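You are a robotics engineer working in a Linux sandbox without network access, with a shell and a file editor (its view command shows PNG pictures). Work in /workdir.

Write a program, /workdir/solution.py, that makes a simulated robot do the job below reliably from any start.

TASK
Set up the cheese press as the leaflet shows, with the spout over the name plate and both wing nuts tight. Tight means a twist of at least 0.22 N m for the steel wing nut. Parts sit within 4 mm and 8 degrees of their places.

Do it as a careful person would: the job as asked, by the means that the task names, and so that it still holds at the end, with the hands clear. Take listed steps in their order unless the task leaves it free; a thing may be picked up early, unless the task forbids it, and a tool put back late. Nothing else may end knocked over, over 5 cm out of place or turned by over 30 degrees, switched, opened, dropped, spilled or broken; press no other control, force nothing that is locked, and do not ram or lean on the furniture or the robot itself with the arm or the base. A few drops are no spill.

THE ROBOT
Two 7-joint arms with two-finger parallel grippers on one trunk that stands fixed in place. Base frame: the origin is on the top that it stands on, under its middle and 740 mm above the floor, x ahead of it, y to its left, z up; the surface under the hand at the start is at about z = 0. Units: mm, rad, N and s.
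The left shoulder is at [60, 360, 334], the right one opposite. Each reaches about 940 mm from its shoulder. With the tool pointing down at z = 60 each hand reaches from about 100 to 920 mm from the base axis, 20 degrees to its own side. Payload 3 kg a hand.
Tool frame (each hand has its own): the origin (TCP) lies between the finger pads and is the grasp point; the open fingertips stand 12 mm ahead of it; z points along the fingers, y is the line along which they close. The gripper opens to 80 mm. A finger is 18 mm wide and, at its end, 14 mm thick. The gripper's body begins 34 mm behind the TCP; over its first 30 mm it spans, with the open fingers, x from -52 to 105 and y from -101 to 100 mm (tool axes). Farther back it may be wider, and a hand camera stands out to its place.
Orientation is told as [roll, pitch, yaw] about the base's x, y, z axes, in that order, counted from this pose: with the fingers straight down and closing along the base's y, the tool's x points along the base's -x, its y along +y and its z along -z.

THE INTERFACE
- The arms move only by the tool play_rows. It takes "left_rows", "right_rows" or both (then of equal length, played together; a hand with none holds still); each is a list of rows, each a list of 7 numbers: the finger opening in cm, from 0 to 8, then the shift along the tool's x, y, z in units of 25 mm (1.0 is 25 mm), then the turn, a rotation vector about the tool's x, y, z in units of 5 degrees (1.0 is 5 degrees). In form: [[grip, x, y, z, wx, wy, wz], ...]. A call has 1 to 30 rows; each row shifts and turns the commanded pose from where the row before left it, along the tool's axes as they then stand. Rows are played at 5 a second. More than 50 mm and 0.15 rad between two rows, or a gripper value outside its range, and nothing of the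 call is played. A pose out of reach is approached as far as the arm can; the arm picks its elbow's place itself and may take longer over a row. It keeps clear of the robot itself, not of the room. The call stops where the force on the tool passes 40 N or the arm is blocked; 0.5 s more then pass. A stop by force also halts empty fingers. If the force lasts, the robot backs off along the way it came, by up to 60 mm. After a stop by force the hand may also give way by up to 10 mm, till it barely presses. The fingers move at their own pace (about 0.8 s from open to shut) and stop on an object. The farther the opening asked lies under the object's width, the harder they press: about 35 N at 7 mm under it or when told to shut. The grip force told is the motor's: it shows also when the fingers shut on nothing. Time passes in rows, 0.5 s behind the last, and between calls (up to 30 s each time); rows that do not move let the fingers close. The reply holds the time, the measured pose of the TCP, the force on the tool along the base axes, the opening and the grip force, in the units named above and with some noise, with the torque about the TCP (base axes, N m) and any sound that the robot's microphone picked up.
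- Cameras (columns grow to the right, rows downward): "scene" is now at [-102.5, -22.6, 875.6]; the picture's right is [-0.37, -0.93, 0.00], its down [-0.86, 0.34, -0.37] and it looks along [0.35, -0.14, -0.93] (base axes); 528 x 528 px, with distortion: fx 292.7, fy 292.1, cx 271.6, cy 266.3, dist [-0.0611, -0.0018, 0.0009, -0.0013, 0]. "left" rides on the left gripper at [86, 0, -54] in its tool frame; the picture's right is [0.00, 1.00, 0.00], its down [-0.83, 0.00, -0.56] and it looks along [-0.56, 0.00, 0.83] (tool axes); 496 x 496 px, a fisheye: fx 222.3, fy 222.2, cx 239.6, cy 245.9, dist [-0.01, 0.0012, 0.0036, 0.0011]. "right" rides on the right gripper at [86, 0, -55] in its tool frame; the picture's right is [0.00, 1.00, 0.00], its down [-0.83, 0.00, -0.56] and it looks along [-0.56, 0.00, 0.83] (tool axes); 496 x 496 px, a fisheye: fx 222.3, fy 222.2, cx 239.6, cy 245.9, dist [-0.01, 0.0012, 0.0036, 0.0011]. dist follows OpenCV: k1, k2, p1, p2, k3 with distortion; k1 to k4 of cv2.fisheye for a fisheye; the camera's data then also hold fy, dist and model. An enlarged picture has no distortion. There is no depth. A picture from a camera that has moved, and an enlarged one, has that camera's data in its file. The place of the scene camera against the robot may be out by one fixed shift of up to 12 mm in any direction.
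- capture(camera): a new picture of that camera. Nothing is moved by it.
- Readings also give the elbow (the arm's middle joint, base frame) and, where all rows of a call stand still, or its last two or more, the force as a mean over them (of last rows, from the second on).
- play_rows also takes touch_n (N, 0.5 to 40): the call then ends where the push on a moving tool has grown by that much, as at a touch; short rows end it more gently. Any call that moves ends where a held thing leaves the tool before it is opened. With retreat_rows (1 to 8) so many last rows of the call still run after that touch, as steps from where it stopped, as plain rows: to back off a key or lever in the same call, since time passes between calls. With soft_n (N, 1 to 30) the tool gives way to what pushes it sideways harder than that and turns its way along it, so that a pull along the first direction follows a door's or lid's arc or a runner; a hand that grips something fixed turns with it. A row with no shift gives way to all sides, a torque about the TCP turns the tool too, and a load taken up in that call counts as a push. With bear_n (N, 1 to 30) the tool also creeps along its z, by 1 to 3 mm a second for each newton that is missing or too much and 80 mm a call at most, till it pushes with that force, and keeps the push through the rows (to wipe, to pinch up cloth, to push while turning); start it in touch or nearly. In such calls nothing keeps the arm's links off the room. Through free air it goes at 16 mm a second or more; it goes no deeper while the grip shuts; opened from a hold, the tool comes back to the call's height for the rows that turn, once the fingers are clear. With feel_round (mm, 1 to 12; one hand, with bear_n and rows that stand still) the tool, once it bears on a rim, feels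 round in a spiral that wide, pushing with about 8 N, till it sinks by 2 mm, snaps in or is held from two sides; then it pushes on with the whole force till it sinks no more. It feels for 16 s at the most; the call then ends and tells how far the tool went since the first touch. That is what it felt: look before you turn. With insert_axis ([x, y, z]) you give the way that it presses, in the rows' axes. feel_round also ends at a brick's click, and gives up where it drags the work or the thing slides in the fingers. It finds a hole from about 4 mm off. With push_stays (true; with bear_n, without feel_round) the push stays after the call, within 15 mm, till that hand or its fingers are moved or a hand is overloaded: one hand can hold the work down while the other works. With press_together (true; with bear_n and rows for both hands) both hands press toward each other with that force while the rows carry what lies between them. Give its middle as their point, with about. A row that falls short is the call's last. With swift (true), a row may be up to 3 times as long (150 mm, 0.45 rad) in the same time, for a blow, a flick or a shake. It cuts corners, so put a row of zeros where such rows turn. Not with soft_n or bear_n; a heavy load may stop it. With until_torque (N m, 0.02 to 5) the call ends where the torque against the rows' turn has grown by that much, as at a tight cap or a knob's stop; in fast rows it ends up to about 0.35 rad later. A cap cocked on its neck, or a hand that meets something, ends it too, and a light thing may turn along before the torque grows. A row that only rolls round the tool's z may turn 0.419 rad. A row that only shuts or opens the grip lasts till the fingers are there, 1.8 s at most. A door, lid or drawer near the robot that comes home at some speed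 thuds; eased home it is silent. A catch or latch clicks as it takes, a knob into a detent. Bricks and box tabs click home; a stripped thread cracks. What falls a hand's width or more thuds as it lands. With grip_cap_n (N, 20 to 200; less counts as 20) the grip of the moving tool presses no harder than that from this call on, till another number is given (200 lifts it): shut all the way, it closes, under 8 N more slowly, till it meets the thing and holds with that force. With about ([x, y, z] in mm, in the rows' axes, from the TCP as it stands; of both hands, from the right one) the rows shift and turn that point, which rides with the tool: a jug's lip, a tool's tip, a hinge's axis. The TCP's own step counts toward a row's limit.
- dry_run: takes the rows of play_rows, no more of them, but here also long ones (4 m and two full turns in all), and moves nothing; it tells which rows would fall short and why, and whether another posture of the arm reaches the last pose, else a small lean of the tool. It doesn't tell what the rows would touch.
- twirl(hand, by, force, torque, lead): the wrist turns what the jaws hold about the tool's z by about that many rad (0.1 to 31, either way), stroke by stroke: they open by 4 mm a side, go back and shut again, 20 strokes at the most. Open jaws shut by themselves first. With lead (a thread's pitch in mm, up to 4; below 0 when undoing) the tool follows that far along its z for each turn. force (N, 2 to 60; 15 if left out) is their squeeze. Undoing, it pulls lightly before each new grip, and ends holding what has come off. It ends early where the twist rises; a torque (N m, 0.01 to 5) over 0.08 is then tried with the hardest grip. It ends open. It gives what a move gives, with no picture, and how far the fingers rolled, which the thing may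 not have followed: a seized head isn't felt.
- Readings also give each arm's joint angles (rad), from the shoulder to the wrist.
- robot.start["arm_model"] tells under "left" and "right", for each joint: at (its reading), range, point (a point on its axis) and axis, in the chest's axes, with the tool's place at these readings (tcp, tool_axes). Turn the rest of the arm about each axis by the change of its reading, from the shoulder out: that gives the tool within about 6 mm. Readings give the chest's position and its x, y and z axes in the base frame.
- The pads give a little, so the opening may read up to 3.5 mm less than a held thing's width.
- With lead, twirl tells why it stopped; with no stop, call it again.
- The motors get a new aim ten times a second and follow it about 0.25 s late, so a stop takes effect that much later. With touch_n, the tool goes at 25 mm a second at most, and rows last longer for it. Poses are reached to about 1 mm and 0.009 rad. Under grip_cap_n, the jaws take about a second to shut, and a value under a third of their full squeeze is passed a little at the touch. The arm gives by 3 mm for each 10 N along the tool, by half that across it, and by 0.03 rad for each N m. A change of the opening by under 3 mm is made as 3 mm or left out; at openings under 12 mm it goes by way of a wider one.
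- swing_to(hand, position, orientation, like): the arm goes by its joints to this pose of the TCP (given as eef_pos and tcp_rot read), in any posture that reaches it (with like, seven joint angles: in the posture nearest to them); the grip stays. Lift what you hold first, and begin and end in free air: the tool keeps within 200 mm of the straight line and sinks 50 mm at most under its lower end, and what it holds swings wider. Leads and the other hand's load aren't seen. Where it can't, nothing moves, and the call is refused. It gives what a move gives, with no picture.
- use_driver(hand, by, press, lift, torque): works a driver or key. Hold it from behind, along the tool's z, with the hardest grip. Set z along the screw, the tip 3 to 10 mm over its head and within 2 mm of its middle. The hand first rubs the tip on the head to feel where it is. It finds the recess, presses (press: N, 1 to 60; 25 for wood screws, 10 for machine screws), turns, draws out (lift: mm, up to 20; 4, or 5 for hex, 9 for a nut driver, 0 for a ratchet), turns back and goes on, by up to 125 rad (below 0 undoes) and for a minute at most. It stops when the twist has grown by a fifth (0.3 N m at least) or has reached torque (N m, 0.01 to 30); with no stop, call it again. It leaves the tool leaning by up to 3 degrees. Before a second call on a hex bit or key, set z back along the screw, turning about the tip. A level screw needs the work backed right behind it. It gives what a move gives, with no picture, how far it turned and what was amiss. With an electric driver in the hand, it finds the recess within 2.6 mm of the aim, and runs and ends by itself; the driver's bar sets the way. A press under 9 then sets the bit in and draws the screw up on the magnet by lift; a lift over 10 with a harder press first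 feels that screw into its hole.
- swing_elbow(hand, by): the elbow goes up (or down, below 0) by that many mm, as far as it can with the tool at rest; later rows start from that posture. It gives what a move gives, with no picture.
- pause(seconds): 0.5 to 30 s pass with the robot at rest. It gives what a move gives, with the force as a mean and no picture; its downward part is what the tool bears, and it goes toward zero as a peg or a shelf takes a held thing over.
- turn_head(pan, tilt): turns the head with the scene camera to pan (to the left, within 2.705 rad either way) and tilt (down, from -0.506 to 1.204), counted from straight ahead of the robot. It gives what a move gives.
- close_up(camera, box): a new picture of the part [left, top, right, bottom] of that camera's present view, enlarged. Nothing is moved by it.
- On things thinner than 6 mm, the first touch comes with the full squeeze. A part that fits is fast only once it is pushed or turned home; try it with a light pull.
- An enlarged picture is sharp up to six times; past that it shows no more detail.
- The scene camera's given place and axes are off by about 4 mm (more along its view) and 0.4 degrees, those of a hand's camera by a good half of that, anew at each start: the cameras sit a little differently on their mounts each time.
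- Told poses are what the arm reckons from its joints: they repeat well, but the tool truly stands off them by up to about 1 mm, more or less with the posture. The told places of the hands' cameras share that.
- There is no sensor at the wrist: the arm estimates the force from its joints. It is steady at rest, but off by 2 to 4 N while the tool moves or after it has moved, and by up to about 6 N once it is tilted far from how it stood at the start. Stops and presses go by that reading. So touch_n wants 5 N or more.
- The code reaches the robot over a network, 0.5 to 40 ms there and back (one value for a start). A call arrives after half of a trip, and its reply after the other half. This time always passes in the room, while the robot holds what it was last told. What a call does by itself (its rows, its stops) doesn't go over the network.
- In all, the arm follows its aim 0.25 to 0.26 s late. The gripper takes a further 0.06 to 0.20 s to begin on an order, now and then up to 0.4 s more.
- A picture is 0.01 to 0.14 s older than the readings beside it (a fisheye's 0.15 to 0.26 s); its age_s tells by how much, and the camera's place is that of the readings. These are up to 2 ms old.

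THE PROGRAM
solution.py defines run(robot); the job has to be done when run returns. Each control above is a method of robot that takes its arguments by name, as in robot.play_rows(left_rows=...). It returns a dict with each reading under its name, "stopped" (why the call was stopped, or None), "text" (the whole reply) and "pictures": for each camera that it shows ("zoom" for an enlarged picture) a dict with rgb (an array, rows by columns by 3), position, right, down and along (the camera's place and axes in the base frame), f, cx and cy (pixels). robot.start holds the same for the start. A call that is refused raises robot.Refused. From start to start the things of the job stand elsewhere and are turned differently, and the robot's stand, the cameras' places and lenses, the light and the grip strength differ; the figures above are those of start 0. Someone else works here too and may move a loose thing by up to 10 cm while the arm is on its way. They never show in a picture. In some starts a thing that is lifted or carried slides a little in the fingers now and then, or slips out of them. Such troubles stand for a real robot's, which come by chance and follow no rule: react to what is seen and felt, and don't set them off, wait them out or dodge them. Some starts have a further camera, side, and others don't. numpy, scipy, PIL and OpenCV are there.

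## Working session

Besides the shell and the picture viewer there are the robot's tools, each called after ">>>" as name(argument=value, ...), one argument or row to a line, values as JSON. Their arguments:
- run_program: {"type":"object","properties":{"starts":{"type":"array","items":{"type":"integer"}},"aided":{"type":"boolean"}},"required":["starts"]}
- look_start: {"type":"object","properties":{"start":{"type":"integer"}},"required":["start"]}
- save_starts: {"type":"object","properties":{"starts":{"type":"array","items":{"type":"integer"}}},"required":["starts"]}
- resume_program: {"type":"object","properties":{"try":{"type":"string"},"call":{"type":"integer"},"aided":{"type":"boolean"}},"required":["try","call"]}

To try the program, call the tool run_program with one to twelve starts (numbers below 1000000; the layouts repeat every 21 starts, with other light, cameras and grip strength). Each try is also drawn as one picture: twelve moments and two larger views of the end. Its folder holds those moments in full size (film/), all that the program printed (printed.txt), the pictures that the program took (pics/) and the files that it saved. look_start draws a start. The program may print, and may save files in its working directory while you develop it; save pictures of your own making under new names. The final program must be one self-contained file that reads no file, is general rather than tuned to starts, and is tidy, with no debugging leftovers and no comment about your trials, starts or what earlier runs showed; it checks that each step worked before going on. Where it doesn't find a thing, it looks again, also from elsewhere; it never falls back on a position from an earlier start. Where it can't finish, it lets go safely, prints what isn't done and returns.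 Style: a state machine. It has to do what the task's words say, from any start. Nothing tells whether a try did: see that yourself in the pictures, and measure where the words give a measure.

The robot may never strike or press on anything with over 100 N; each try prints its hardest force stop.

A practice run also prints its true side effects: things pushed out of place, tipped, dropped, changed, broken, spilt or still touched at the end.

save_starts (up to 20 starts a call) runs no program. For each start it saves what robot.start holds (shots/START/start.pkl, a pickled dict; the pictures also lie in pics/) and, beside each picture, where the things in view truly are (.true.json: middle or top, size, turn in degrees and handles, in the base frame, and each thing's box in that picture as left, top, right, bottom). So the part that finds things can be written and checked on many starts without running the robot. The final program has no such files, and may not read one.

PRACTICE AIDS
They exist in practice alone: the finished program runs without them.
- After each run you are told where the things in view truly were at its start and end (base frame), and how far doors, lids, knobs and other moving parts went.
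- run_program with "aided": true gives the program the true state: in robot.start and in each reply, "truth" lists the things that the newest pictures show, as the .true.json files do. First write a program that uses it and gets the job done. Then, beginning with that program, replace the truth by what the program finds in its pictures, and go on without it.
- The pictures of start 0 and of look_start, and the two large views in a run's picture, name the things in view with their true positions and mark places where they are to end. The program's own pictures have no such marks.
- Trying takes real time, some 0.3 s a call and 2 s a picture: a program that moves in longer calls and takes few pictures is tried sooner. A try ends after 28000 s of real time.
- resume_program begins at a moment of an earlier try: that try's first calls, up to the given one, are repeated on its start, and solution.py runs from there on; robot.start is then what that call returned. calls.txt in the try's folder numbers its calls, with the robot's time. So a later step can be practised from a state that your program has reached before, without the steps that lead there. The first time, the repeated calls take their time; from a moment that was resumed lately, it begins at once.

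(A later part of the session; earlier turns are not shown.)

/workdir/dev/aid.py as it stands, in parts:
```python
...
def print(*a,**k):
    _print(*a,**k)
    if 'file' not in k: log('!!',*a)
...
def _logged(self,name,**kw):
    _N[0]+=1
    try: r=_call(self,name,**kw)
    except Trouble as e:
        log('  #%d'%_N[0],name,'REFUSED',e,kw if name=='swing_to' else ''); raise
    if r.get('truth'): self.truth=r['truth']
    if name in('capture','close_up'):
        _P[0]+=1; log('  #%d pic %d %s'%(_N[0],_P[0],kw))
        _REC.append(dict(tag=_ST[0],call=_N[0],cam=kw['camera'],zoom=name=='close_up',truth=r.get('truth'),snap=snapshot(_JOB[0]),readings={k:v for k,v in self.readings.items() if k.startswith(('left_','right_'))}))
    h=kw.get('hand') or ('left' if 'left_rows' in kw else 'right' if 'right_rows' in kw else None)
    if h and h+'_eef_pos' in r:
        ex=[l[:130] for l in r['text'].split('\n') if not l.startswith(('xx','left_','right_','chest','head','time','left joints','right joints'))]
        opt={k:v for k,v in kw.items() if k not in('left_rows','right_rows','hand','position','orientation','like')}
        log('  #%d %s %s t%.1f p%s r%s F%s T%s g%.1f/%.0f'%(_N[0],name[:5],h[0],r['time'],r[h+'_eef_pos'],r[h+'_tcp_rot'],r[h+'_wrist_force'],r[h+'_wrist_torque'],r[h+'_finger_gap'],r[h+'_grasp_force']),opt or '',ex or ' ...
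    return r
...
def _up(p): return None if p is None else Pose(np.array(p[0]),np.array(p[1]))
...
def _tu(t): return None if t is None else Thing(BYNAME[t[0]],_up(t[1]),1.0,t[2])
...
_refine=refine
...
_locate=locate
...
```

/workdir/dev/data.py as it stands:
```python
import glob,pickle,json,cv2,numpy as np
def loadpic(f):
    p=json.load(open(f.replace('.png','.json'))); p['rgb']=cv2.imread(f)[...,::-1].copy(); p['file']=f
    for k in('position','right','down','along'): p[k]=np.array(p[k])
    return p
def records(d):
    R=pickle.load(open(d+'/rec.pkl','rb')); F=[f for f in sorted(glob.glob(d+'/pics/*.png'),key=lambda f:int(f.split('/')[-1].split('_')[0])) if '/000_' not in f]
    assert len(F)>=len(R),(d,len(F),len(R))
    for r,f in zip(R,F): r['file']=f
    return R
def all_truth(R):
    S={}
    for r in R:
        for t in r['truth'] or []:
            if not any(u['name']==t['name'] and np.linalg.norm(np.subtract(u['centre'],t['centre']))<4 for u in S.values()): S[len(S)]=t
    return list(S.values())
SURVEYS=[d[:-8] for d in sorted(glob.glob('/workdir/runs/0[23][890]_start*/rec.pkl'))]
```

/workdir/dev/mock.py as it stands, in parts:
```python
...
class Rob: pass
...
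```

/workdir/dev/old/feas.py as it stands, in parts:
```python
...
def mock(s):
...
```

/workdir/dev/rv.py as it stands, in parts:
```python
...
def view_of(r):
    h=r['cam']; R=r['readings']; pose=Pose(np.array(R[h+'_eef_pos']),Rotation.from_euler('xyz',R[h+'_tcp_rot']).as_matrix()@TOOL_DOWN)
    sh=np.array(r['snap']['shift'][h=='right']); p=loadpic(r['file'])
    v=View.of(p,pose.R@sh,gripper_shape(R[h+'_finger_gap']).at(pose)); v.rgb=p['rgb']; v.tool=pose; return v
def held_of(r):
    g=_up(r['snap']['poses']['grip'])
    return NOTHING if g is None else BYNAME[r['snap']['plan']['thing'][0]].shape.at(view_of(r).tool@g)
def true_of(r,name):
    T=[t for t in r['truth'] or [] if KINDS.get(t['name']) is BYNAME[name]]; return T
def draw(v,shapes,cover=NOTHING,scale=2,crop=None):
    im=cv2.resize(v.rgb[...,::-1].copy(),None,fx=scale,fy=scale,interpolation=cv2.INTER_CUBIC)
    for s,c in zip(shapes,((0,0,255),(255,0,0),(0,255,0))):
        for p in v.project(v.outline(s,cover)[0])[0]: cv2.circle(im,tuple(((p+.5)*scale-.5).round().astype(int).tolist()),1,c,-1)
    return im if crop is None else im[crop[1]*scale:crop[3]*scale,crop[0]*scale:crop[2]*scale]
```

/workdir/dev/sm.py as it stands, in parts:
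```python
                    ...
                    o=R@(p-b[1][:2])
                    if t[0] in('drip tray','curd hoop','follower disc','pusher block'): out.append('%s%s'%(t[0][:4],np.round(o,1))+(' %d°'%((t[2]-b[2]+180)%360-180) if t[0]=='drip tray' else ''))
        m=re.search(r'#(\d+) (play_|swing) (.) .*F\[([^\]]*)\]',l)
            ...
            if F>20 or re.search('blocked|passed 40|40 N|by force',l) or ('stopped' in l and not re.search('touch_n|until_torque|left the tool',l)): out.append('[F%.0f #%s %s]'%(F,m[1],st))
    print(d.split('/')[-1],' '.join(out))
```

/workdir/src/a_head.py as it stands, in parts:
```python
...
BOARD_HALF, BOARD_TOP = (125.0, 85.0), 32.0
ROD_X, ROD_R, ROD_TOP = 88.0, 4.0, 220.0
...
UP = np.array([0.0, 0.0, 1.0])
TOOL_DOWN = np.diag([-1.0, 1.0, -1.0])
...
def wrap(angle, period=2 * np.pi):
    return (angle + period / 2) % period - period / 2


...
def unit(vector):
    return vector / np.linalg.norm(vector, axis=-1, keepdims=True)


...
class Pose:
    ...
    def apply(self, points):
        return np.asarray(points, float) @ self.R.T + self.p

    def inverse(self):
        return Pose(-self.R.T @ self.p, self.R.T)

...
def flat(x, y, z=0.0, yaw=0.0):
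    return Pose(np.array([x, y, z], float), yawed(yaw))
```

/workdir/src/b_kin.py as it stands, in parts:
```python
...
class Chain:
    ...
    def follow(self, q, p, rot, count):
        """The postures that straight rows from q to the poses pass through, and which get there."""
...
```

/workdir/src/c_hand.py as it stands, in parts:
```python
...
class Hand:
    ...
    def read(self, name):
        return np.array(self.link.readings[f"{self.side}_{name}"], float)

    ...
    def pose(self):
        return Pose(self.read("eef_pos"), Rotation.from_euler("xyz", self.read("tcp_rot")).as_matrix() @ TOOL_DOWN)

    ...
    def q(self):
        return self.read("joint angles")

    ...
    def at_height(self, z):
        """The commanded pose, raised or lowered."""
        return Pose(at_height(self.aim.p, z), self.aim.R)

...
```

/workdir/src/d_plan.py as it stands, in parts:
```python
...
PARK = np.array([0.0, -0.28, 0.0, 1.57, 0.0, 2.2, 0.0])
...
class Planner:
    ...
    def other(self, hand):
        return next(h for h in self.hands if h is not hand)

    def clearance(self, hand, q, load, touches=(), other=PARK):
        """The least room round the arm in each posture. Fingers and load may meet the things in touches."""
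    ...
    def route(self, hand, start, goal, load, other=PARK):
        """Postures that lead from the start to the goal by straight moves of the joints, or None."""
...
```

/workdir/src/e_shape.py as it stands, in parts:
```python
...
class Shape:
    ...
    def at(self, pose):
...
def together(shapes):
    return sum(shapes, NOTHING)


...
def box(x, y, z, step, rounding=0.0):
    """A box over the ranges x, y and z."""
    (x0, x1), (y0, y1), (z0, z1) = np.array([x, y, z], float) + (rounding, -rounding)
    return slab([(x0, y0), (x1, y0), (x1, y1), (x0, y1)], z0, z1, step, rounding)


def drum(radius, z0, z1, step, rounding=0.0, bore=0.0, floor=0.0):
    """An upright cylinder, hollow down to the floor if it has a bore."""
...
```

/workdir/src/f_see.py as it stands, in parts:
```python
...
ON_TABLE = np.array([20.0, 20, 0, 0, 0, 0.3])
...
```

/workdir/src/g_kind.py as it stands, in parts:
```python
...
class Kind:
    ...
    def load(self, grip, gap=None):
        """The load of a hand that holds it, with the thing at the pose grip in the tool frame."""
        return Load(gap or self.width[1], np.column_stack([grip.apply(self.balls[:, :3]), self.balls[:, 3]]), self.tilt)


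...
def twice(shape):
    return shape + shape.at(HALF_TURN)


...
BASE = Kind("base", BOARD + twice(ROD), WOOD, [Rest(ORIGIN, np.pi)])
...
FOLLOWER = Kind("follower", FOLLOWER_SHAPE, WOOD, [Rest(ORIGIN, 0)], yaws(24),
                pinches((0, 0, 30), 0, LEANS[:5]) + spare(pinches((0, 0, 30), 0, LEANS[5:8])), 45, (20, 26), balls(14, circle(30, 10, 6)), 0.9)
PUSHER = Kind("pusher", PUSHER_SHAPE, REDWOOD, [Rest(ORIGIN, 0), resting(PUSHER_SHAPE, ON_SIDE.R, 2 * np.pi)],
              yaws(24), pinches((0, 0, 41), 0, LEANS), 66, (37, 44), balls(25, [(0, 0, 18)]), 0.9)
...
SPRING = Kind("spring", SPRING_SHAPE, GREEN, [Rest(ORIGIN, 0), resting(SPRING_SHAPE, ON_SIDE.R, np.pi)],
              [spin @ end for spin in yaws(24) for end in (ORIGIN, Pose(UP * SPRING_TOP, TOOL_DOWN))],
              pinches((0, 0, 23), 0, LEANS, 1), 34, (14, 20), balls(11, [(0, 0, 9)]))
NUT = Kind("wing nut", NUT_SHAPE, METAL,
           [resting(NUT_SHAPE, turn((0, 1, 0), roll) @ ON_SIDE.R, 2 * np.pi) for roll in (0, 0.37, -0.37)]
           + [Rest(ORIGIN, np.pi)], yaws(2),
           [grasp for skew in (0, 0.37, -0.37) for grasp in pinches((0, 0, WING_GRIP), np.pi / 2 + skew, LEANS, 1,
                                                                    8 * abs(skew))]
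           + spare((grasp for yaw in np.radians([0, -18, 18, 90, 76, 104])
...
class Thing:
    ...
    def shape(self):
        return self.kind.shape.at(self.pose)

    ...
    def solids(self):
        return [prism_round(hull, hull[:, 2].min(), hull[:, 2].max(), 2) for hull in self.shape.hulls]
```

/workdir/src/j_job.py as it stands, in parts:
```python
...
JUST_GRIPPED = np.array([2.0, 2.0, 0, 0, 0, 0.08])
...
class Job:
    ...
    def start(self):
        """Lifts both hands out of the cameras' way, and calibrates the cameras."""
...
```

```bash
cd /workdir && python3 - <<'E'
s=open('dev/sm.py').read()
i=s.index('if F>20'); j=s.index(': out.append',i)
s=s[:i]+"if F>20 or re.search('blocked|passed its limit',l)"+s[j:]
s=s.replace("print(d.split('/')[-1],' '.join(out))","print(d.split('/')[-1],' '.join(out)[:300])")
open('dev/sm.py','w').write(s)
E
sed -i "s/('xx','left_'/('stops so far','left_'/" dev/aid.py
grep -n -B7 -A3 "#416 " runs/035_start3/log.txt | sed "s/'stops so far[^']*',\?//" | cut -c1-200; echo; sed -n '/#66 /,/#113 /p' runs/035_start5/log.txt | grep -v "pic \|cpu" | sed "s/'stops so far[^']*',\?//; s/T\[[^]]*\]//; s/ r\[[^]]*\]//" | cut -c1-150
```

```text
593-  #410 pic 140 {'camera': 'right'}
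594-  #411 pic 141 {'camera': 'right', 'box': [177, 266, 275, 364]}
595-=grip wing nut [0.72, 0.5, 0.4, 0.45, 0.25, 0.5, 0.55, 0.6] [2.8 6.4 4.4] at [410.3 -30.2  98.1] err [0.3 1.8 0.1] yaw 94/87.0 tilt 90/93
596-  #412 play_ r t431.4 p[405.8, -30.1, 32.5] r[0.003, -0.005, 1.335] F[-0.6, 0.8, 0.6] T[0.05, 0.04, 0.01] g14.6/30    
597-  #413 play_ r t432.1 p[405.3, -29.2, 32.4] r[-0.002, 0.002, 1.335] F[-0.4, 0.8, 0.3] T[0.13, 0.01, 0.03] g14.6/30    
598-  #414 play_ r t432.8 p[405.6, -29.5, 33.6] r[0.004, -0.007, 1.335] F[-0.5, 0.7, -0.2] T[-0.06, -0.02, -0.03] g14.6/30    
599-  #415 play_ r t435.1 p[405.7, -29.0, 12.8] r[0.002, -0.005, 1.335] F[-1.2, -0.2, 3.6] T[0.04, 0.0, 0.0] g14.6/30 {'touch_n': 6.0}   
600:  #416 play_ r t436.1 p[405.8, -29.0, 12.5] r[0.0, -0.005, 1.335] F[-1.0, 0.9, 1.0] T[0.15, 0.04, -0.17] g37.2/0  [ 'stopped in row 1 (right hand): the force on the tool passed its limit at 40 N (
601-  #417 play_ r t437.4 p[405.4, -29.4, 52.2] r[0.0, -0.005, 1.333] F[-0.8, 1.2, -0.7] T[-0.01, -0.01, -0.06] g56.4/0  []  
602-  #418 play_ r t438.5 p[405.4, -29.3, 102.4] r[0.0, -0.005, 1.335] F[-0.7, 1.2, -1.4] T[-0.02, 0.06, -0.14] g56.4/0  []  
603-   cpu lay_down 0.1

  #66 play_ l t72.5 p[426.5, 239.0, 78.7] F[0.4, -0.1, -1.8]  g3.2/31    
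=grip drip tray [0.77, 0.63, 0.57, 0.37, 0.32, 0.41, 0.44, 0.44, 0.82, 0.76] [  0.7 -63.4  22.9] at [353.9 265.8  66.7] err [-1.1 -4.2 -0.3] yaw -96/-
   locate m0.86 n88 moved [ 0.5 -0.6  0. ] -0.0deg
  #70 play_ l t74.6 p[426.3, 239.2, 78.9] F[0.3, -0.2, -1.8]  g3.2/31    
  #71 play_ l t75.3 p[426.3, 239.2, 78.9] F[0.4, -0.1, -1.9]  g3.2/31    
  #72 play_ l t76.0 p[426.8, 238.2, 78.5] F[0.5, -0.1, -2.5]  g3.2/31    
  #73 play_ l t76.8 p[427.7, 238.7, 79.1] F[0.8, -0.1, -3.0]  g3.2/30    
  #74 play_ l t79.1 p[426.9, 239.2, 62.3] F[-0.6, -2.6, -2.3]  g3.2/31 {'touch_n': 6.0}   
  #75 play_ l t79.8 p[426.8, 238.8, 57.8] F[-1.5, -3.9, 0.3]  g3.2/31 {'touch_n': 6.0}   
  #76 play_ l t81.0 p[426.8, 238.3, 56.0] F[0.6, -2.5, -1.2]  g3.2/31 {'touch_n': 6.0} ["stopped in row 3 (left hand): the force on the tool changed b
  #77 play_ l t81.7 p[426.8, 239.0, 57.3] F[1.1, -1.7, -2.8]  g3.2/31    
  #78 play_ l t82.9 p[426.9, 238.8, 56.9] F[-0.2, -1.5, -3.1]  g3.2/31 {'touch_n': 6.0} ["stopped in row 3 (left hand): the force on the tool changed 
=let_in drip tray False foot 35.1
  #79 play_ l t84.2 p[426.7, 239.6, 79.2] F[-0.5, -0.5, -3.7]  g3.2/31    
  #80 play_ l t84.9 p[426.8, 239.3, 78.5] F[-0.4, -0.3, -3.6]  g3.2/31    
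  #81 play_ l t85.6 p[426.8, 239.3, 78.5] F[-0.4, -0.4, -3.5]  g3.2/31    
=grip drip tray [0.76, 0.55, 0.54, 0.37, 0.32, 0.39, 0.52, 0.36, 0.8, 0.74] [  1.3 -63.3  22. ] at [354.7 266.6  67.1] err [-1.3 -3.4  0.1] yaw -97/-1
   locate m0.82 n86 moved [-0.2 -0.1  0. ] 0.0deg
  #85 play_ l t87.7 p[427.8, 241.5, 78.5] F[-0.6, -1.0, -3.1]  g3.2/31    
  #86 play_ l t88.5 p[427.8, 241.4, 77.6] F[-0.5, -1.7, -3.1]  g3.2/31    
  #87 play_ l t89.2 p[426.7, 241.0, 78.4] F[0.5, -1.3, -3.6]  g3.2/31    
  #88 play_ l t89.9 p[427.7, 241.3, 77.9] F[0.1, -1.5, -3.2]  g3.2/31    
  #89 play_ l t92.2 p[427.2, 240.8, 60.5] F[-1.0, -2.7, -2.1]  g3.2/31 {'touch_n': 6.0}   
  #90 play_ l t93.2 p[427.1, 240.7, 59.2] F[-0.3, -2.9, -2.4]  g3.2/31 {'touch_n': 6.0} ["stopped in row 1 (left hand): the force on the tool changed 
  #91 play_ l t93.9 p[427.4, 240.9, 60.3] F[-1.8, -3.6, -3.1]  g3.0/31    
  #92 play_ l t94.8 p[427.6, 240.2, 59.6] F[-0.5, -2.5, -2.3]  g3.0/31 {'touch_n': 6.0} ["stopped in row 1 (left hand): the force on the tool changed 
=let_in drip tray False foot 38.8
  #93 play_ l t96.0 p[427.8, 241.4, 77.4] F[-0.3, -1.0, -2.6]  g3.0/31    
  #94 play_ l t96.7 p[426.8, 241.0, 78.5] F[-0.9, -0.8, -2.7]  g3.0/30    
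  #95 play_ l t97.4 p[426.8, 241.0, 78.4] F[-0.9, -0.8, -2.6]  g3.0/32    
=grip drip tray [0.76, 0.63, 0.49, 0.33, 0.32, 0.45, 0.48, 0.45, 0.8, 0.75] [  2.2 -63.3  21.9] at [354.4 267.5  66.9] err [-1.6 -3.5 -0.1] yaw -96/-1
   locate m0.82 n85 moved [0.  0.4 0. ] 0.0deg
  #99 play_ l t99.5 p[425.8, 238.9, 77.6] F[-0.9, -0.6, -3.2]  g3.0/31    
  #100 play_ l t100.2 p[426.2, 239.1, 78.1] F[-0.6, -0.5, -3.3]  g3.2/32    
  #101 play_ l t101.0 p[426.5, 238.1, 77.5] F[-0.2, -0.5, -3.3]  g3.2/31    
  #102 play_ l t103.3 p[425.8, 238.3, 60.6] F[0.5, -0.6, -2.2]  g3.2/31 {'touch_n': 6.0}   
  #103 play_ l t104.0 p[426.1, 238.3, 56.4] F[0.7, -1.2, -2.1]  g3.2/31 {'touch_n': 6.0}   
  #104 play_ l t105.3 p[426.0, 238.9, 53.0] F[0.4, -1.1, -2.8]  g3.2/31 {'touch_n': 6.0} ["stopped in row 3 (left hand): the force on the tool changed
  #105 play_ l t106.0 p[426.2, 239.0, 54.5] F[0.5, -0.6, -2.9]  g3.2/31    
  #106 play_ l t107.0 p[426.4, 238.2, 52.8] F[0.4, -1.4, -2.0]  g3.2/31 {'touch_n': 6.0} [ 'stopped in row 3 (left hand): the force on the tool passed
=let_in drip tray True foot 32.1
  #107 play_ l t107.9 p[426.5, 238.3, 52.8] F[0.2, -1.0, -0.5]  g16.2/0  []  
  #108 play_ l t109.2 p[426.2, 238.5, 92.6] F[1.0, 0.0, -1.5]  g16.2/0  []  
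STATE check call 108 t109 placed 0 setbacks 0
  #112 play_ l t112.6 p[425.9, 237.8, 276.2] F[-0.8, -1.5, -0.8]  g16.2/0  []  
   locate m0.84 n256 moved [2.3 2.4 0. ] -4.6deg
=refit drip tray True m0.84 n256 at [356.2 268.1  42. ] err [ 0.2  0.1 -0. ] yaw -101/-101.0 tilt 0/0
STATE choose call 112 t113 placed 0 setbacks 1
=plan drip tray left cost 6.8 (2.0 3.5) RELAY grasp [ 0. 65. 22.] lean 0.30 [-0.27 -0.48  0.66  2.63 -0.01  0.94 -1.43] [-0.64  0.07 -0.01  2.62 -0.28
STATE approach call 112 t113 placed 0 setbacks 1
  #113 swing l t121.7 p[433.2, 253.1, 276.8] F[-0.4, 0.6, -0.7]  g16.2/0  [] qerr 0.01 [-0.27 -0.48  0.65  2.63 -0.01  0.94 -1.44]
```

```bash
cd /workdir && cat > /tmp/v.py <<'E'
exec(open('/workdir/dev/rv.py').read())
for s in (1,2,3,4,5,8,9,10,11,13):
    out=[]
    for r in records('runs/035_start%d'%s):
        if r['zoom'] or r['tag'] not in('grasp','carry','seat','check','approach') or r['snap']['placed']: continue
        T=true_of(r,'drip tray')
        if not T: continue
        h=r['cam']; R=r['readings']; ty=np.degrees(R[h+'_tcp_rot'][2])
        tool=Pose(np.array(R[h+'_eef_pos']),Rotation.from_euler('xyz',R[h+'_tcp_rot']).as_matrix()@TOOL_DOWN)
        g=_up(r['snap']['poses']['grip']); est=(tool@g) if g else _up(r['snap']['plan']['thing'][1])
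        out.append('%s:%.1f'%(r['tag'][:2],np.degrees(wrap(est.yaw-np.radians(T[0]['yaw'])))))
    print(s,' '.join(out))
E
python3 /tmp/v.py; grep -h "=plan drip" runs/035_start*/log.txt | cut -c1-90
```

```text
1 ap:0.0 ap:-0.3 gr:3.3 ca:1.2 se:0.6 se:-0.3 ch:-0.1
2 ap:-1.0 ap:-0.6 gr:-3.6 ca:-4.1 se:-5.0 se:-4.5 ch:0.5
3 ap:0.2 ap:1.8 gr:3.4 ca:0.8 se:0.6 se:0.7 ch:-1.2
4 ap:0.8 ap:0.4 gr:-2.9 ca:-2.5 ap:0.4 ap:0.1 gr:-0.2 ca:-0.4 se:2.0 se:2.4 ch:3.3
5 ap:0.5 ap:0.3 gr:3.2 ca:3.2 se:3.1 se:4.9 se:4.4 se:4.4 ch:4.6 ap:-0.1 ap:-0.4 gr:2.0 ca:2.6 ap:-0.3 ap:0.2 ap:0.4 ap:0.3 gr:3.2 ca:2.7 se:2.9 se:4.6 ch:4.6
8 ap:0.1 ap:0.3 gr:2.8 ca:1.2 se:0.4 se:0.3 ch:-0.0
9 ap:0.4 ap:0.5 gr:-2.5 ca:-2.2 se:-1.2 se:-0.6 se:-1.0 ch:-0.7
10 ap:0.3 ap:0.0 gr:-3.0 ca:-2.7 se:-1.2 se:-1.8 ch:-0.9
11 ap:-0.2 ap:0.0 gr:-2.2 ca:-0.7 se:-0.8 se:-1.0 ch:-1.8
13 ap:0.4 ap:0.7 gr:3.7 ca:4.5 se:5.4 se:-0.1 ch:0.1
=plan drip tray right cost 5.4 (0.0 3.3) press grasp [ 33. -56.  22.] lean 0.30 [ 1.22  0.
=plan drip tray right cost 3.8 (0.1 2.8) press grasp [-17.  63.  22.] lean 0.00 [ 1.8   0.
=plan drip tray right cost 3.9 (1.0 1.9) press grasp [-17.  63.  22.] lean 0.00 [ 0.72  0.
=plan drip tray left cost 2.1 (1.3 0.0) press grasp [ 0. 65. 22.] lean 0.00 [ 1.25 -0.01 -
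=plan drip tray left cost 1.6 (0.7 0.1) press grasp [17. 63. 22.] lean 0.00 [ 1.29 -0.01 -
=plan drip tray right cost 1.9 (0.0 1.2) press grasp [-17.  63.  22.] lean 0.00 [ 0.75  0.
=plan drip tray left cost 8.9 (0.6 6.6) press grasp [ 63. -17.  22.] lean 0.30 [-0.02 -0.1
=plan drip tray left cost 2.7 (0.3 1.9) press grasp [-17.  63.  22.] lean 0.00 [ 0.78 -0. 
=plan drip tray left cost 4.2 (0.9 2.4) press grasp [ 0. 65. 22.] lean 0.00 [ 0.31  0.05  
=plan drip tray left cost 4.0 (0.9 2.4) press grasp [17. 63. 22.] lean 0.00 [-0.7  -0.07  
=plan drip tray left cost 6.8 (2.0 3.5) RELAY grasp [ 0. 65. 22.] lean 0.30 [-0.27 -0.48  
=plan drip tray left cost 3.5 (0.1 1.9) press grasp [ 0. 65. 22.] lean 0.30 [-1.05  0.07  
=plan drip tray left cost 4.3 (0.8 2.7) press grasp [17. 63. 22.] lean 0.00 [-1.43  0.22  
=plan drip tray right cost 5.4 (0.0 4.6) press grasp [ 33. -56.  22.] lean 0.00 [ 0.96  0.
=plan drip tray right cost 4.1 (0.0 3.2) press grasp [-17.  63.  22.] lean 0.00 [ 0.73  0.
```

```bash
cd /workdir && cat > /tmp/v.py <<'E'
exec(open('/workdir/dev/rv.py').read())
ims=[]
for s,n in ((9,0),(1,0),(4,0),(9,1),(9,2),(9,3)):
    R=[r for r in records('runs/035_start%d'%s) if r['tag']=='seat' and not r['zoom'] and len(r['snap']['placed'])==n]
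    r=R[1]; v=view_of(r); T=true_of(r,'base')[0]; base=flat(*T['centre'][:2],0,np.radians(T['yaw']))
    ims.append(draw(v,[BASE.shape.at(base)],held_of(r),1))
cv2.imwrite('/tmp/a.png',np.vstack([np.hstack(ims[i:i+3]) for i in range(0,len(ims),3)]))
E
python3 /tmp/v.py
```

```text
(no output)
```

View /tmp/a.png

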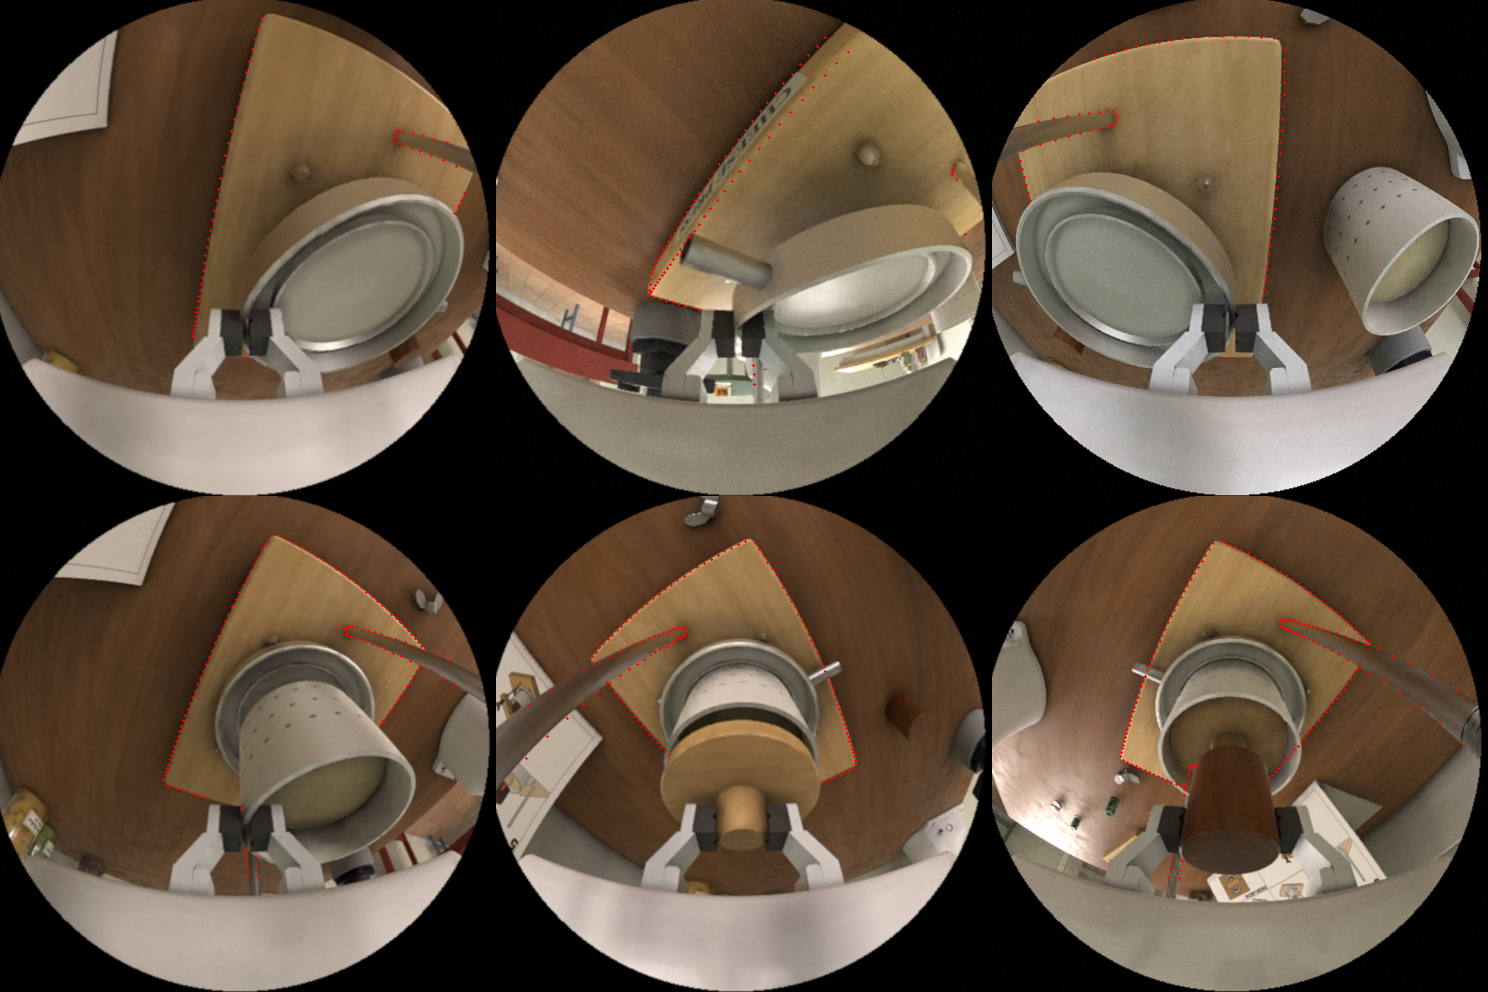

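```bash
cd /workdir && cat > /tmp/b.py <<'E'
exec(open('/workdir/dev/rv.py').read())
D=[]
for d in ['035_start%d'%s for s in (1,2,3,4,5,8,9,10,11,13)]+['031_start%d'%s for s in (0,28,35,40)]:
    R=records('runs/'+d)
    for n in range(4):
        S=[r for r in R if r['tag']=='seat' and not r['zoom'] and len(r['snap']['placed'])==n][:2]
        if len(S)<2 or not true_of(S[1],'base'): continue
        T=true_of(S[1],'base')[0]; V=[]
        for r in S:
            v=view_of(r); v.cover=v.cover+held_of(r)+together(_tu(t).shape for t in r['snap']['placed']); V.append(v)
        D.append((d,n,V,flat(*T['centre'][:2],0,np.radians(T['yaw'])),_up(S[0]['snap']['base'][1])))
def test(name,shape):
    out=[]
    for which in ([0],[1],[0,1]):
        E=[]
        for d,n,V,T,p in D:
            f=_locate(shape,[p],[V[k] for k in which],6,ON_TABLE); e=f.pose.p-T.p
            c=unit(at_height(V[1].camera.p-T.p,0)); E.append((e@c,e@np.cross(UP,c),np.degrees(wrap(f.pose.yaw-T.yaw,np.pi)),n))
        E=np.array(E); r=np.hypot(E[:,0],E[:,1])
        out.append('%s bias %.2f rms %.2f (tray %.2f) max %.1f'%(which,E[:,0].mean(),np.sqrt((r**2).mean()),np.sqrt((r[E[:,3]==0]**2).mean()),r.max()))
    print(name,' | '.join(out),flush=True)
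def model(dx,rr,w,top=32,rod=4.0):
    r=drum(rod,BOARD_TOP,ROD_TOP,8,1).at(flat(ROD_X,0)); r.edges[:,13]*=w
    return box((-125+dx,125-dx),(-85+dx,85-dx),(0,top),6,rr)+twice(r)
if __name__=='__main__':
  for a in ((0,2.2,1),(0.5,2.2,1),(1,2.2,1),(1.5,2.2,1),(0,2.2,4),(1,2.2,4),(0,4,1)): test(str(a),model(*a))
E
time python3 /tmp/b.py
```

```text
(0, 2.2, 1) [0] bias 0.59 rms 1.61 (tray 1.44) max 3.0 | [1] bias 0.17 rms 1.16 (tray 1.32) max 2.1 | [0, 1] bias 0.34 rms 1.26 (tray 1.30) max 2.2
(0.5, 2.2, 1) [0] bias 0.76 rms 1.67 (tray 1.52) max 2.9 | [1] bias 0.46 rms 1.29 (tray 1.41) max 2.5 | [0, 1] bias 0.60 rms 1.38 (tray 1.41) max 2.6
(1, 2.2, 1) [0] bias 0.90 rms 1.75 (tray 1.62) max 3.2 | [1] bias 0.72 rms 1.52 (tray 1.70) max 3.0 | [0, 1] bias 0.82 rms 1.59 (tray 1.66) max 3.0
(1.5, 2.2, 1) [0] bias 0.98 rms 1.86 (tray 1.79) max 3.3 | [1] bias 0.90 rms 1.82 (tray 1.95) max 3.6 | [0, 1] bias 0.94 rms 1.82 (tray 1.92) max 3.5
(0, 2.2, 4) [0] bias 0.50 rms 1.53 (tray 1.47) max 2.8 | [1] bias 0.21 rms 1.18 (tray 1.40) max 2.8 | [0, 1] bias 0.32 rms 1.26 (tray 1.30) max 2.2
(1, 2.2, 4) [0] bias 0.68 rms 1.64 (tray 1.57) max 3.2 | [1] bias 0.56 rms 1.39 (tray 1.56) max 2.9 | [0, 1] bias 0.59 rms 1.46 (tray 1.57) max 2.9
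(0, 4, 1) [0] bias 0.59 rms 1.60 (tray 1.49) max 3.0 | [1] bias 0.32 rms 1.16 (tray 1.20) max 2.2 | [0, 1] bias 0.44 rms 1.28 (tray 1.31) max 2.2
real	1m22.665s
user	1m16.613s
sys	0m0.829s
```

```bash
cd /workdir && cat > /tmp/s.py <<'E'
exec(open('/workdir/dev/mock.py').read().split("if __name__")[0])
for s in range(20):
    r=Rob(); r.start=pickle.load(open(f'shots/{s}/start.pkl','rb')); j=Job(r); P=j.planner; P.solids=j.room.solids()
    Q={}
    for h in j.hands:
        Q[h]=h.chain.follow(h.q[None],at_height(h.pose.p,max(330,h.pose.p[2]))[None],h.pose.R[None],3)[0][0,-1]
    out=[]
    for h in sorted(j.hands,key=lambda h:-abs(h.pose.p[1])):
        o=Q[P.other(h)]; c=P.clearance(h,np.array([Q[h],PARK]),h.load,other=o); 
        line_=P.clearance(h,np.linspace(Q[h],PARK,12),h.load,other=o)
        ok=[P.route(h,Q[h],PARK,h.load,o) is not None for _ in range(2)]
        if not all(ok): out.append((h.side,line_.round(0),ok))
        Q[h]=PARK
    print(s,out)
E
python3 /tmp/s.py | grep -v "\[\]$"; sed -n '/=plan wing nut/,$p' runs/035_start13/log.txt | grep -v "pic \|cpu\|locate" | tail -62 | head -24 | cut -c1-220; grep -n -A7 "=plan spring" runs/035_start13/log.txt | grep -v "pic \|cpu" | cut -c1-200 | head -30
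```

```text
2 [('left', array([-1.,  0.,  2.,  4.,  6.,  8., 10., 12., 14., 16., 18., 20.]), [False, True])]
6 [('right', array([-0.,  1.,  0., -5., -6., -2.,  7., 12., 14., 16., 18., 20.]), [False, False])]
9 [('right', array([-3., -3., -3., -2.,  0.,  3.,  7., 12., 18., 20., 20., 20.]), [False, False]), ('left', array([-2., -0.,  2.,  3.,  5.,  7.,  9., 11., 14., 16., 18., 20.]), [False, True])]
10 [('left', array([-0.,  1., -3., -8., -9., -5.,  4., 12., 14., 16., 18., 20.]), [False, False])]
12 [('right', array([  1.,  -4., -12., -16., -15.,  -9.,   1.,  13.,  14.,  16.,  18.,  20.]), [False, False])]
13 [('left', array([ 2.,  3.,  5.,  3.,  4.,  9., 11., 13., 15., 17., 18., 20.]), [False, True])]
15 [('right', array([-2., -0.,  2.,  4.,  5.,  7.,  9., 12., 14., 16., 18., 20.]), [False, True])]
16 [('right', array([-5., -4., -2.,  1.,  3.,  5.,  7., 10., 12., 15., 17., 20.]), [False, True])]
18 [('right', array([-3., -3., -2., -1.,  0.,  3.,  7., 12., 18., 20., 20., 20.]), [False, False]), ('left', array([-4., -2.,  0., -4., -7., -4.,  3., 11., 13., 15., 18., 20.]), [False, False])]
  #490 swing l t524.9 p[446.4, -87.6, 266.3] r[0.576, 0.513, -0.099] F[-1.8, -0.1, 1.7] T[-0.19, -0.32, 0.0] g34.2/0   qerr 0.01 [ 0.55  0.82  0.58  1.1  -0.39  2.08  0.82]
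  #491 swing l t526.6 p[239.9, -318.3, 104.8] r[0.003, 0.3, -0.571] F[0.1, 1.7, 0.3] T[-0.43, -0.06, 0.17] g34.2/0   qerr 0.06 [ 0.66  1.19  0.99  1.23 -0.7   1.36  1.02]
  #492 play_ l t527.5 p[240.1, -318.4, 105.0] r[0.002, 0.3, -0.571] F[-1.0, 2.4, -0.5] T[-0.5, -0.16, 0.17] g56.1/0    
=refit wing nut True m0.83 n93 at [ 241.9 -321.1    8.4] err [ 1.9 -0.1 -0.6] yaw -14/-15.0 tilt 90/90
  #496 play_ l t529.4 p[242.1, -319.0, 104.8] r[0.002, 0.3, -0.56] F[-1.2, 2.9, 0.0] T[-0.56, -0.21, 0.19] g56.1/0    
  #497 play_ l t532.5 p[242.6, -319.2, 41.0] r[0.002, 0.3, -0.562] F[-1.6, 0.4, 1.3] T[-0.24, -0.28, 0.09] g56.1/0 {'touch_n': 8}   
=refit wing nut True m0.84 n90 at [ 241.9 -320.9    8.4] err [ 1.9  0.1 -0.6] yaw -14/-15.0 tilt 90/90
STATE grasp call 500 t534 placed 8 setbacks 0
  #501 play_ l t534.4 p[242.6, -319.2, 40.8] r[0.003, 0.3, -0.551] F[-1.6, 0.4, 1.2] T[-0.25, -0.27, 0.08] g56.1/0    
  #502 play_ l t535.1 p[242.1, -317.9, 40.6] r[0.002, 0.3, -0.551] F[-1.3, 1.1, 1.3] T[-0.3, -0.27, 0.11] g56.1/0    
  #503 play_ l t535.8 p[243.0, -318.2, 40.9] r[-0.005, 0.299, -0.562] F[-1.7, 1.0, 0.0] T[-0.26, -0.24, 0.15] g56.1/0    
  #504 play_ l t537.7 p[242.8, -318.8, 14.4] r[-0.003, 0.299, -0.56] F[-1.3, -0.1, 1.8] T[-0.12, -0.35, 0.06] g56.1/0 {'touch_n': 6.0}   
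  #505 play_ l t543.2 p[242.8, -318.7, 14.5] r[-0.004, 0.299, -0.553] F[-1.0, -0.4, 1.3] T[-0.05, -0.33, 0.05] g15.0/30    
  #509 play_ l t546.4 p[243.0, -319.2, 104.8] r[-0.004, 0.299, -0.553] F[-1.6, 0.8, 0.0] T[-0.19, -0.26, 0.09] g15.0/30    
STATE carry call 509 t546 placed 8 setbacks 0
=grip wing nut [0.42, 0.41, 0.38, 0.41, 0.39, 0.27, 0.42, 0.45, 0.38] [1.1 9.2 6.7] at [ 242.1 -320.8   98.3] err [3.1 1.2 0.3] yaw -15/-38.0 tilt 90/90
!! carry: no arm can get there
STATE recover call 512 t547 placed 8 setbacks 1
  #514 play_ l t552.0 p[242.3, -318.9, 184.4] r[-0.004, 0.299, -0.553] F[-1.4, 2.1, 0.0] T[-0.39, -0.24, 0.06] g15.0/30    
STATE carry call 514 t552 placed 8 setbacks 1
=grip wing nut [0.4, 0.38, 0.4, 0.37, 0.27, 0.41, 0.44, 0.37] [1.1 9.2 6.7] at [ 241.3 -320.6  178.3] err [2.3 2.4 0.3] yaw -15/-38.0 tilt 90/90
!! carry: no arm can get there
STATE recover call 517 t553 placed 8 setbacks 2
  #519 play_ l t557.7 p[242.0, -319.5, 264.4] r[-0.003, 0.298, -0.555] F[-1.0, 1.1, 1.1] T[-0.2, -0.21, 0.07] g15.0/30    
479:=plan spring left cost 4.5 (0.8 1.5) press grasp [ 7.  0. 27.] lean 0.55 [0.74 0.64 0.01 1.71 0.5  1.16 0.73] [1.12 0.06 0.   2.11 0.31 1.45 0.51]
481-STATE approach call 327 t342 placed 5 setbacks 0
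482-  #328 swing r t348.9 p[331.8, -71.9, 331.2] r[-0.003, -0.026, -3.11] F[-0.2, -0.9, -0.7] T[0.27, -0.19, -0.16] g57.6/0   qerr 0.00 [ 1.11 -0.47 -0.28  2.53 -0.12  1.09 -2.26]
483-  #329 swing r t352.7 p[410.0, -360.2, 621.7] r[0.003, 0.346, -0.002] F[0.9, -0.7, 0.6] T[0.31, -0.01, -0.12] g57.6/0   qerr 0.05 [ 0.05 -0.28 -0.04  1.57 -0.    2.2   0.01]
484-  #330 swing l t355.2 p[421.2, 61.7, 405.5] r[0.262, 0.581, -0.164] F[-1.8, 2.1, -0.1] T[-0.44, -0.3, -0.02] g65.7/0   qerr 0.02 [0.59 0.14 0.09 1.67 0.03 1.96 0.44]
485-  #331 swing l t356.9 p[455.7, -108.3, 117.8] r[-0.002, 0.551, 0.264] F[-3.7, 2.1, 1.0] T[-0.23, -0.53, 0.29] g65.7/0   qerr 0.01 [0.74 0.64 0.01 1.71 0.5  1.16 0.72]
486-  #332 play_ l t358.8 p[454.7, -109.7, 117.4] r[-0.002, 0.551, 0.264] F[-2.2, 2.5, -0.2] T[-0.28, -0.3, 0.3] g33.6/0    
--
584:=plan spring right cost 9.8 (6.6 0.2) press grasp [ 8.  0. 24.] lean 1.00 [-1.07 -0.03 -0.    2.93 -0.02  1.24 -0.01] [ 0.68  0.38 -0.    1.75  0.11  2.01  0.11]
586-STATE approach call 396 t420 placed 6 setbacks 1
587-  #397 swing r t428.3 p[356.9, -537.4, 321.3] r[-0.007, 0.674, -0.534] F[0.1, -0.3, -0.7] T[0.01, 0.15, 0.11] g57.6/0   qerr 0.01 [-0.5  -0.15 -0.03  2.25 -0.01  1.72  0.  ]
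588-  #398 swing r t430.3 p[114.2, -465.7, 113.2] r[-0.005, 1.002, -1.049] F[-0.8, -1.1, -0.9] T[0.51, -0.11, -0.11] g57.6/0   qerr 0.04 [-1.03 -0.03 -0.04  2.93 -0.02  1.24 -0.  ]
589-  #399 play_ r t431.2 p[114.3, -465.8, 113.7] r[-0.005, 1.002, -1.049] F[0.2, -1.2, -1.5] T[0.51, 0.02, -0.03] g33.6/0    
```

```bash
cd /workdir && cat > /tmp/g.py <<'E'
exec(open('/workdir/dev/rv.py').read())
res={}
for d in ['035_start%d'%s for s in (1,2,3,4,5,8,9,10,11,13)]:
    R=records('runs/'+d); G=[]
    for r in R:
        if r['tag']!='grasp': continue
        if not r['zoom']: G.append([r])
        else: G[-1].append(r)
    for g in G:
        t=_tu(g[0]['snap']['plan']['thing']); T=true_of(g[0],t.kind.name)
        if not T: continue
        V=[view_of(r) for r in g]; tool=V[0].tool
        if len(V)==2 and t.kind in(NUT,SPRING,PUSHER,FOLLOWER): V=V[1:]
        T=min(T,key=lambda u:np.linalg.norm(u['centre']-t.middle))
        def err(f):
            e=(f.pose.apply(t.kind.middle)-T['centre'])[:2]; return np.linalg.norm(e),abs(np.degrees(wrap(f.pose.yaw-np.radians(T['yaw']),np.pi))),f.match
        a=_refine(t.kind.shape,t.pose,V,JUST_GRIPPED,2.5)
        pv=flat(*tool.p); F=[]
        for k in(0,-1,1,-2,2,-3,3):
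            f=_refine(t.kind.shape,pv@flat(0,0,0,k*2/t.kind.size)@pv.inverse()@t.pose,V,JUST_GRIPPED,2.5); F.append((f.match-0.004*abs(k),k,f))
        b=max(F,key=lambda f:f[0])
        res.setdefault(t.kind.name,[]).append((*err(a),*err(b[2])))
for k,v in res.items():
    v=np.array(v); print(k,len(v),'mean',v.mean(0).round(2),'max',v.max(0).round(1))
    if k in('drip tray','curd hoop'): print(v[:,[0,3,1,4]].T.round(1))
E
time python3 /tmp/g.py
```

```text
drip tray 13 mean [2.6  2.11 0.6  1.08 0.44 0.79] max [3.9 4.5 0.8 2.4 0.9 0.8]
[[3.  3.2 2.5 3.  1.6 3.2 1.  2.  2.3 3.9 2.2 3.4 2.6]
 [1.3 1.7 0.9 1.4 1.6 0.6 0.8 0.8 0.4 1.8 0.2 2.4 0.2]
 [1.2 4.  0.8 2.5 0.4 3.1 1.4 2.7 1.2 2.2 2.7 0.6 4.5]
 [0.2 0.1 0.8 0.4 0.4 0.2 0.1 0.5 0.9 0.9 0.  0.8 0.3]]
curd hoop 11 mean [ 0.89 43.31  0.82  0.87 42.39  0.83] max [ 1.7 89.6  0.9  1.5 88.7  0.9]
[[ 1.1  0.6  0.7  0.8  0.7  0.5  0.2  0.7  1.2  1.5  1.7]
 [ 1.2  0.6  0.7  0.8  0.7  0.5  0.2  0.7  1.2  1.5  1.5]
 [89.6 28.9 16.8 13.1 35.  62.  73.2 88.7 18.7 36.8 13.5]
 [86.1 34.3 14.3 13.9 31.8 62.  73.2 88.7 18.7 36.8  6.5]]
follower 10 mean [ 1.25 61.74  0.72  1.24 60.94  0.72] max [ 2.7 89.7  0.8  2.7 89.7  0.8]
pusher 13 mean [ 0.91 32.4   0.81  0.92 32.39  0.81] max [ 1.9 89.9  0.9  1.9 89.9  0.9]
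beam 10 mean [1.12 0.36 0.92 1.12 0.36 0.92] max [2.  0.7 1.  2.  0.7 1. ]
spring 20 mean [ 0.89 47.19  0.85  0.89 47.83  0.86] max [ 1.9 89.8  0.9  1.9 89.8  0.9]
wing nut 22 mean [1.42 3.76 0.7  1.37 2.81 0.71] max [ 3.4 26.1  0.8  3.3 11.5  0.8]
real	0m15.498s
user	0m14.793s
sys	0m0.290s
```

```bash
cd /workdir && f(){ grep -v "pic \|cpu\|locate\|=found\|=clutter" | sed "s/T\[[^]]*\]//; s/ g[0-9.]*\/[0-9]*//" | cut -c1-250; }; grep -B7 "fell short" runs/035_start2/log.txt | f | grep -v "STATE\|=refit"; echo; grep -B6 "no arm can get there" runs/035_start4/log.txt | f;  grep -m1 -B6 "no arm can get there" runs/035_start13/log.txt | f
```

```text
  #357 play_ r t366.7 p[6.1, -189.1, 114.7] r[-0.002, 0.799, 2.878] F[-2.2, 0.3, 0.3]     
  #358 play_ r t368.0 p[6.6, -189.1, 98.7] r[0.0, 0.801, 2.88] F[-1.8, 0.5, 2.6]  {'touch_n': 8} ["right hand out of reach, approached as far as the arm can: row 4 (row 4: the arm would meet the robot's body; short by 3.0 mm and "]  
!! approach: the right arm was hindered: it fell short of its aim
--
  #389 play_ r t405.1 p[6.5, -188.6, 115.0] r[-0.007, 0.803, 2.877] F[-1.4, 1.3, 3.0]     
  #390 play_ r t406.4 p[6.5, -189.3, 98.7] r[-0.007, 0.803, 2.877] F[-1.8, 0.6, 3.7]  {'touch_n': 8} ["right hand out of reach, approached as far as the arm can: row 4 (row 4: the arm would meet the robot's body; short by 3.0 mm and "]  
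!! approach: the right arm was hindered: it fell short of its aim
--
  #425 play_ r t444.9 p[6.9, -189.2, 114.6] r[0.0, 0.799, 2.881] F[-1.6, 2.2, 1.5]     
  #426 play_ r t446.2 p[6.7, -189.0, 99.4] r[0.0, 0.799, 2.881] F[-2.3, -1.5, 4.4]  {'touch_n': 8} ["right hand out of reach, approached as far as the arm can: row 4 (row 4: the arm would meet the robot's body; short by 4.0 mm and "]  
!! approach: the right arm was hindered: it fell short of its aim

STATE approach call 621 t638 placed 8 setbacks 1
  #622 swing r t646.0 p[296.4, -8.7, 280.5] r[-0.158, 0.305, 0.939] F[0.7, -2.5, 0.4]    qerr 0.06 [ 1.2  -0.13 -0.16  2.31 -0.15  1.28  0.15]
  #623 swing r t648.0 p[218.1, -28.3, 103.3] r[-0.002, -0.002, 1.206] F[-0.2, 0.5, 0.4]    qerr 0.38 [ 1.23  0.   -0.1   2.83 -0.01  0.31 -0.07]
  #624 swing r t649.2 p[218.2, -28.3, 103.4] r[-0.002, 0.0, 1.205] F[-0.1, 0.6, 0.5]    qerr 0.38 [ 1.23  0.   -0.1   2.83 -0.01  0.31 -0.07]
  #625 swing r t650.5 p[218.2, -28.3, 103.4] r[-0.002, 0.0, 1.205] F[-0.2, 0.6, 0.2]    qerr 0.38 [ 1.23  0.   -0.1   2.83 -0.01  0.31 -0.07]
!! approach: no arm can get there
STATE approach call 35 t37 placed 0 setbacks 3
  #36 swing l t41.7 p[593.4, 77.1, 394.3] r[0.316, 0.239, -2.678] F[-0.2, 2.0, 1.0]    qerr 0.16 [ 0.71 -0.06 -0.22  2.1  -0.03  0.7  -2.21]
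  #37 swing l t44.3 p[347.0, 116.0, 112.6] r[-0.002, -0.003, -2.108] F[0.0, 1.7, 1.7]    qerr 0.49 [ 0.76 -0.01 -0.06  2.8   0.01  0.36 -1.41]
  #38 swing l t45.7 p[347.0, 116.0, 112.5] r[-0.002, -0.003, -2.108] F[-0.1, 1.7, 1.6]    qerr 0.49 [ 0.76 -0.01 -0.06  2.8   0.01  0.36 -1.41]
  #39 swing l t47.1 p[347.0, 115.9, 112.5] r[-0.002, -0.003, -2.108] F[-0.2, 1.7, 1.6]    qerr 0.49 [ 0.76 -0.01 -0.06  2.8   0.01  0.36 -1.41]
!! approach: no arm can get there
```

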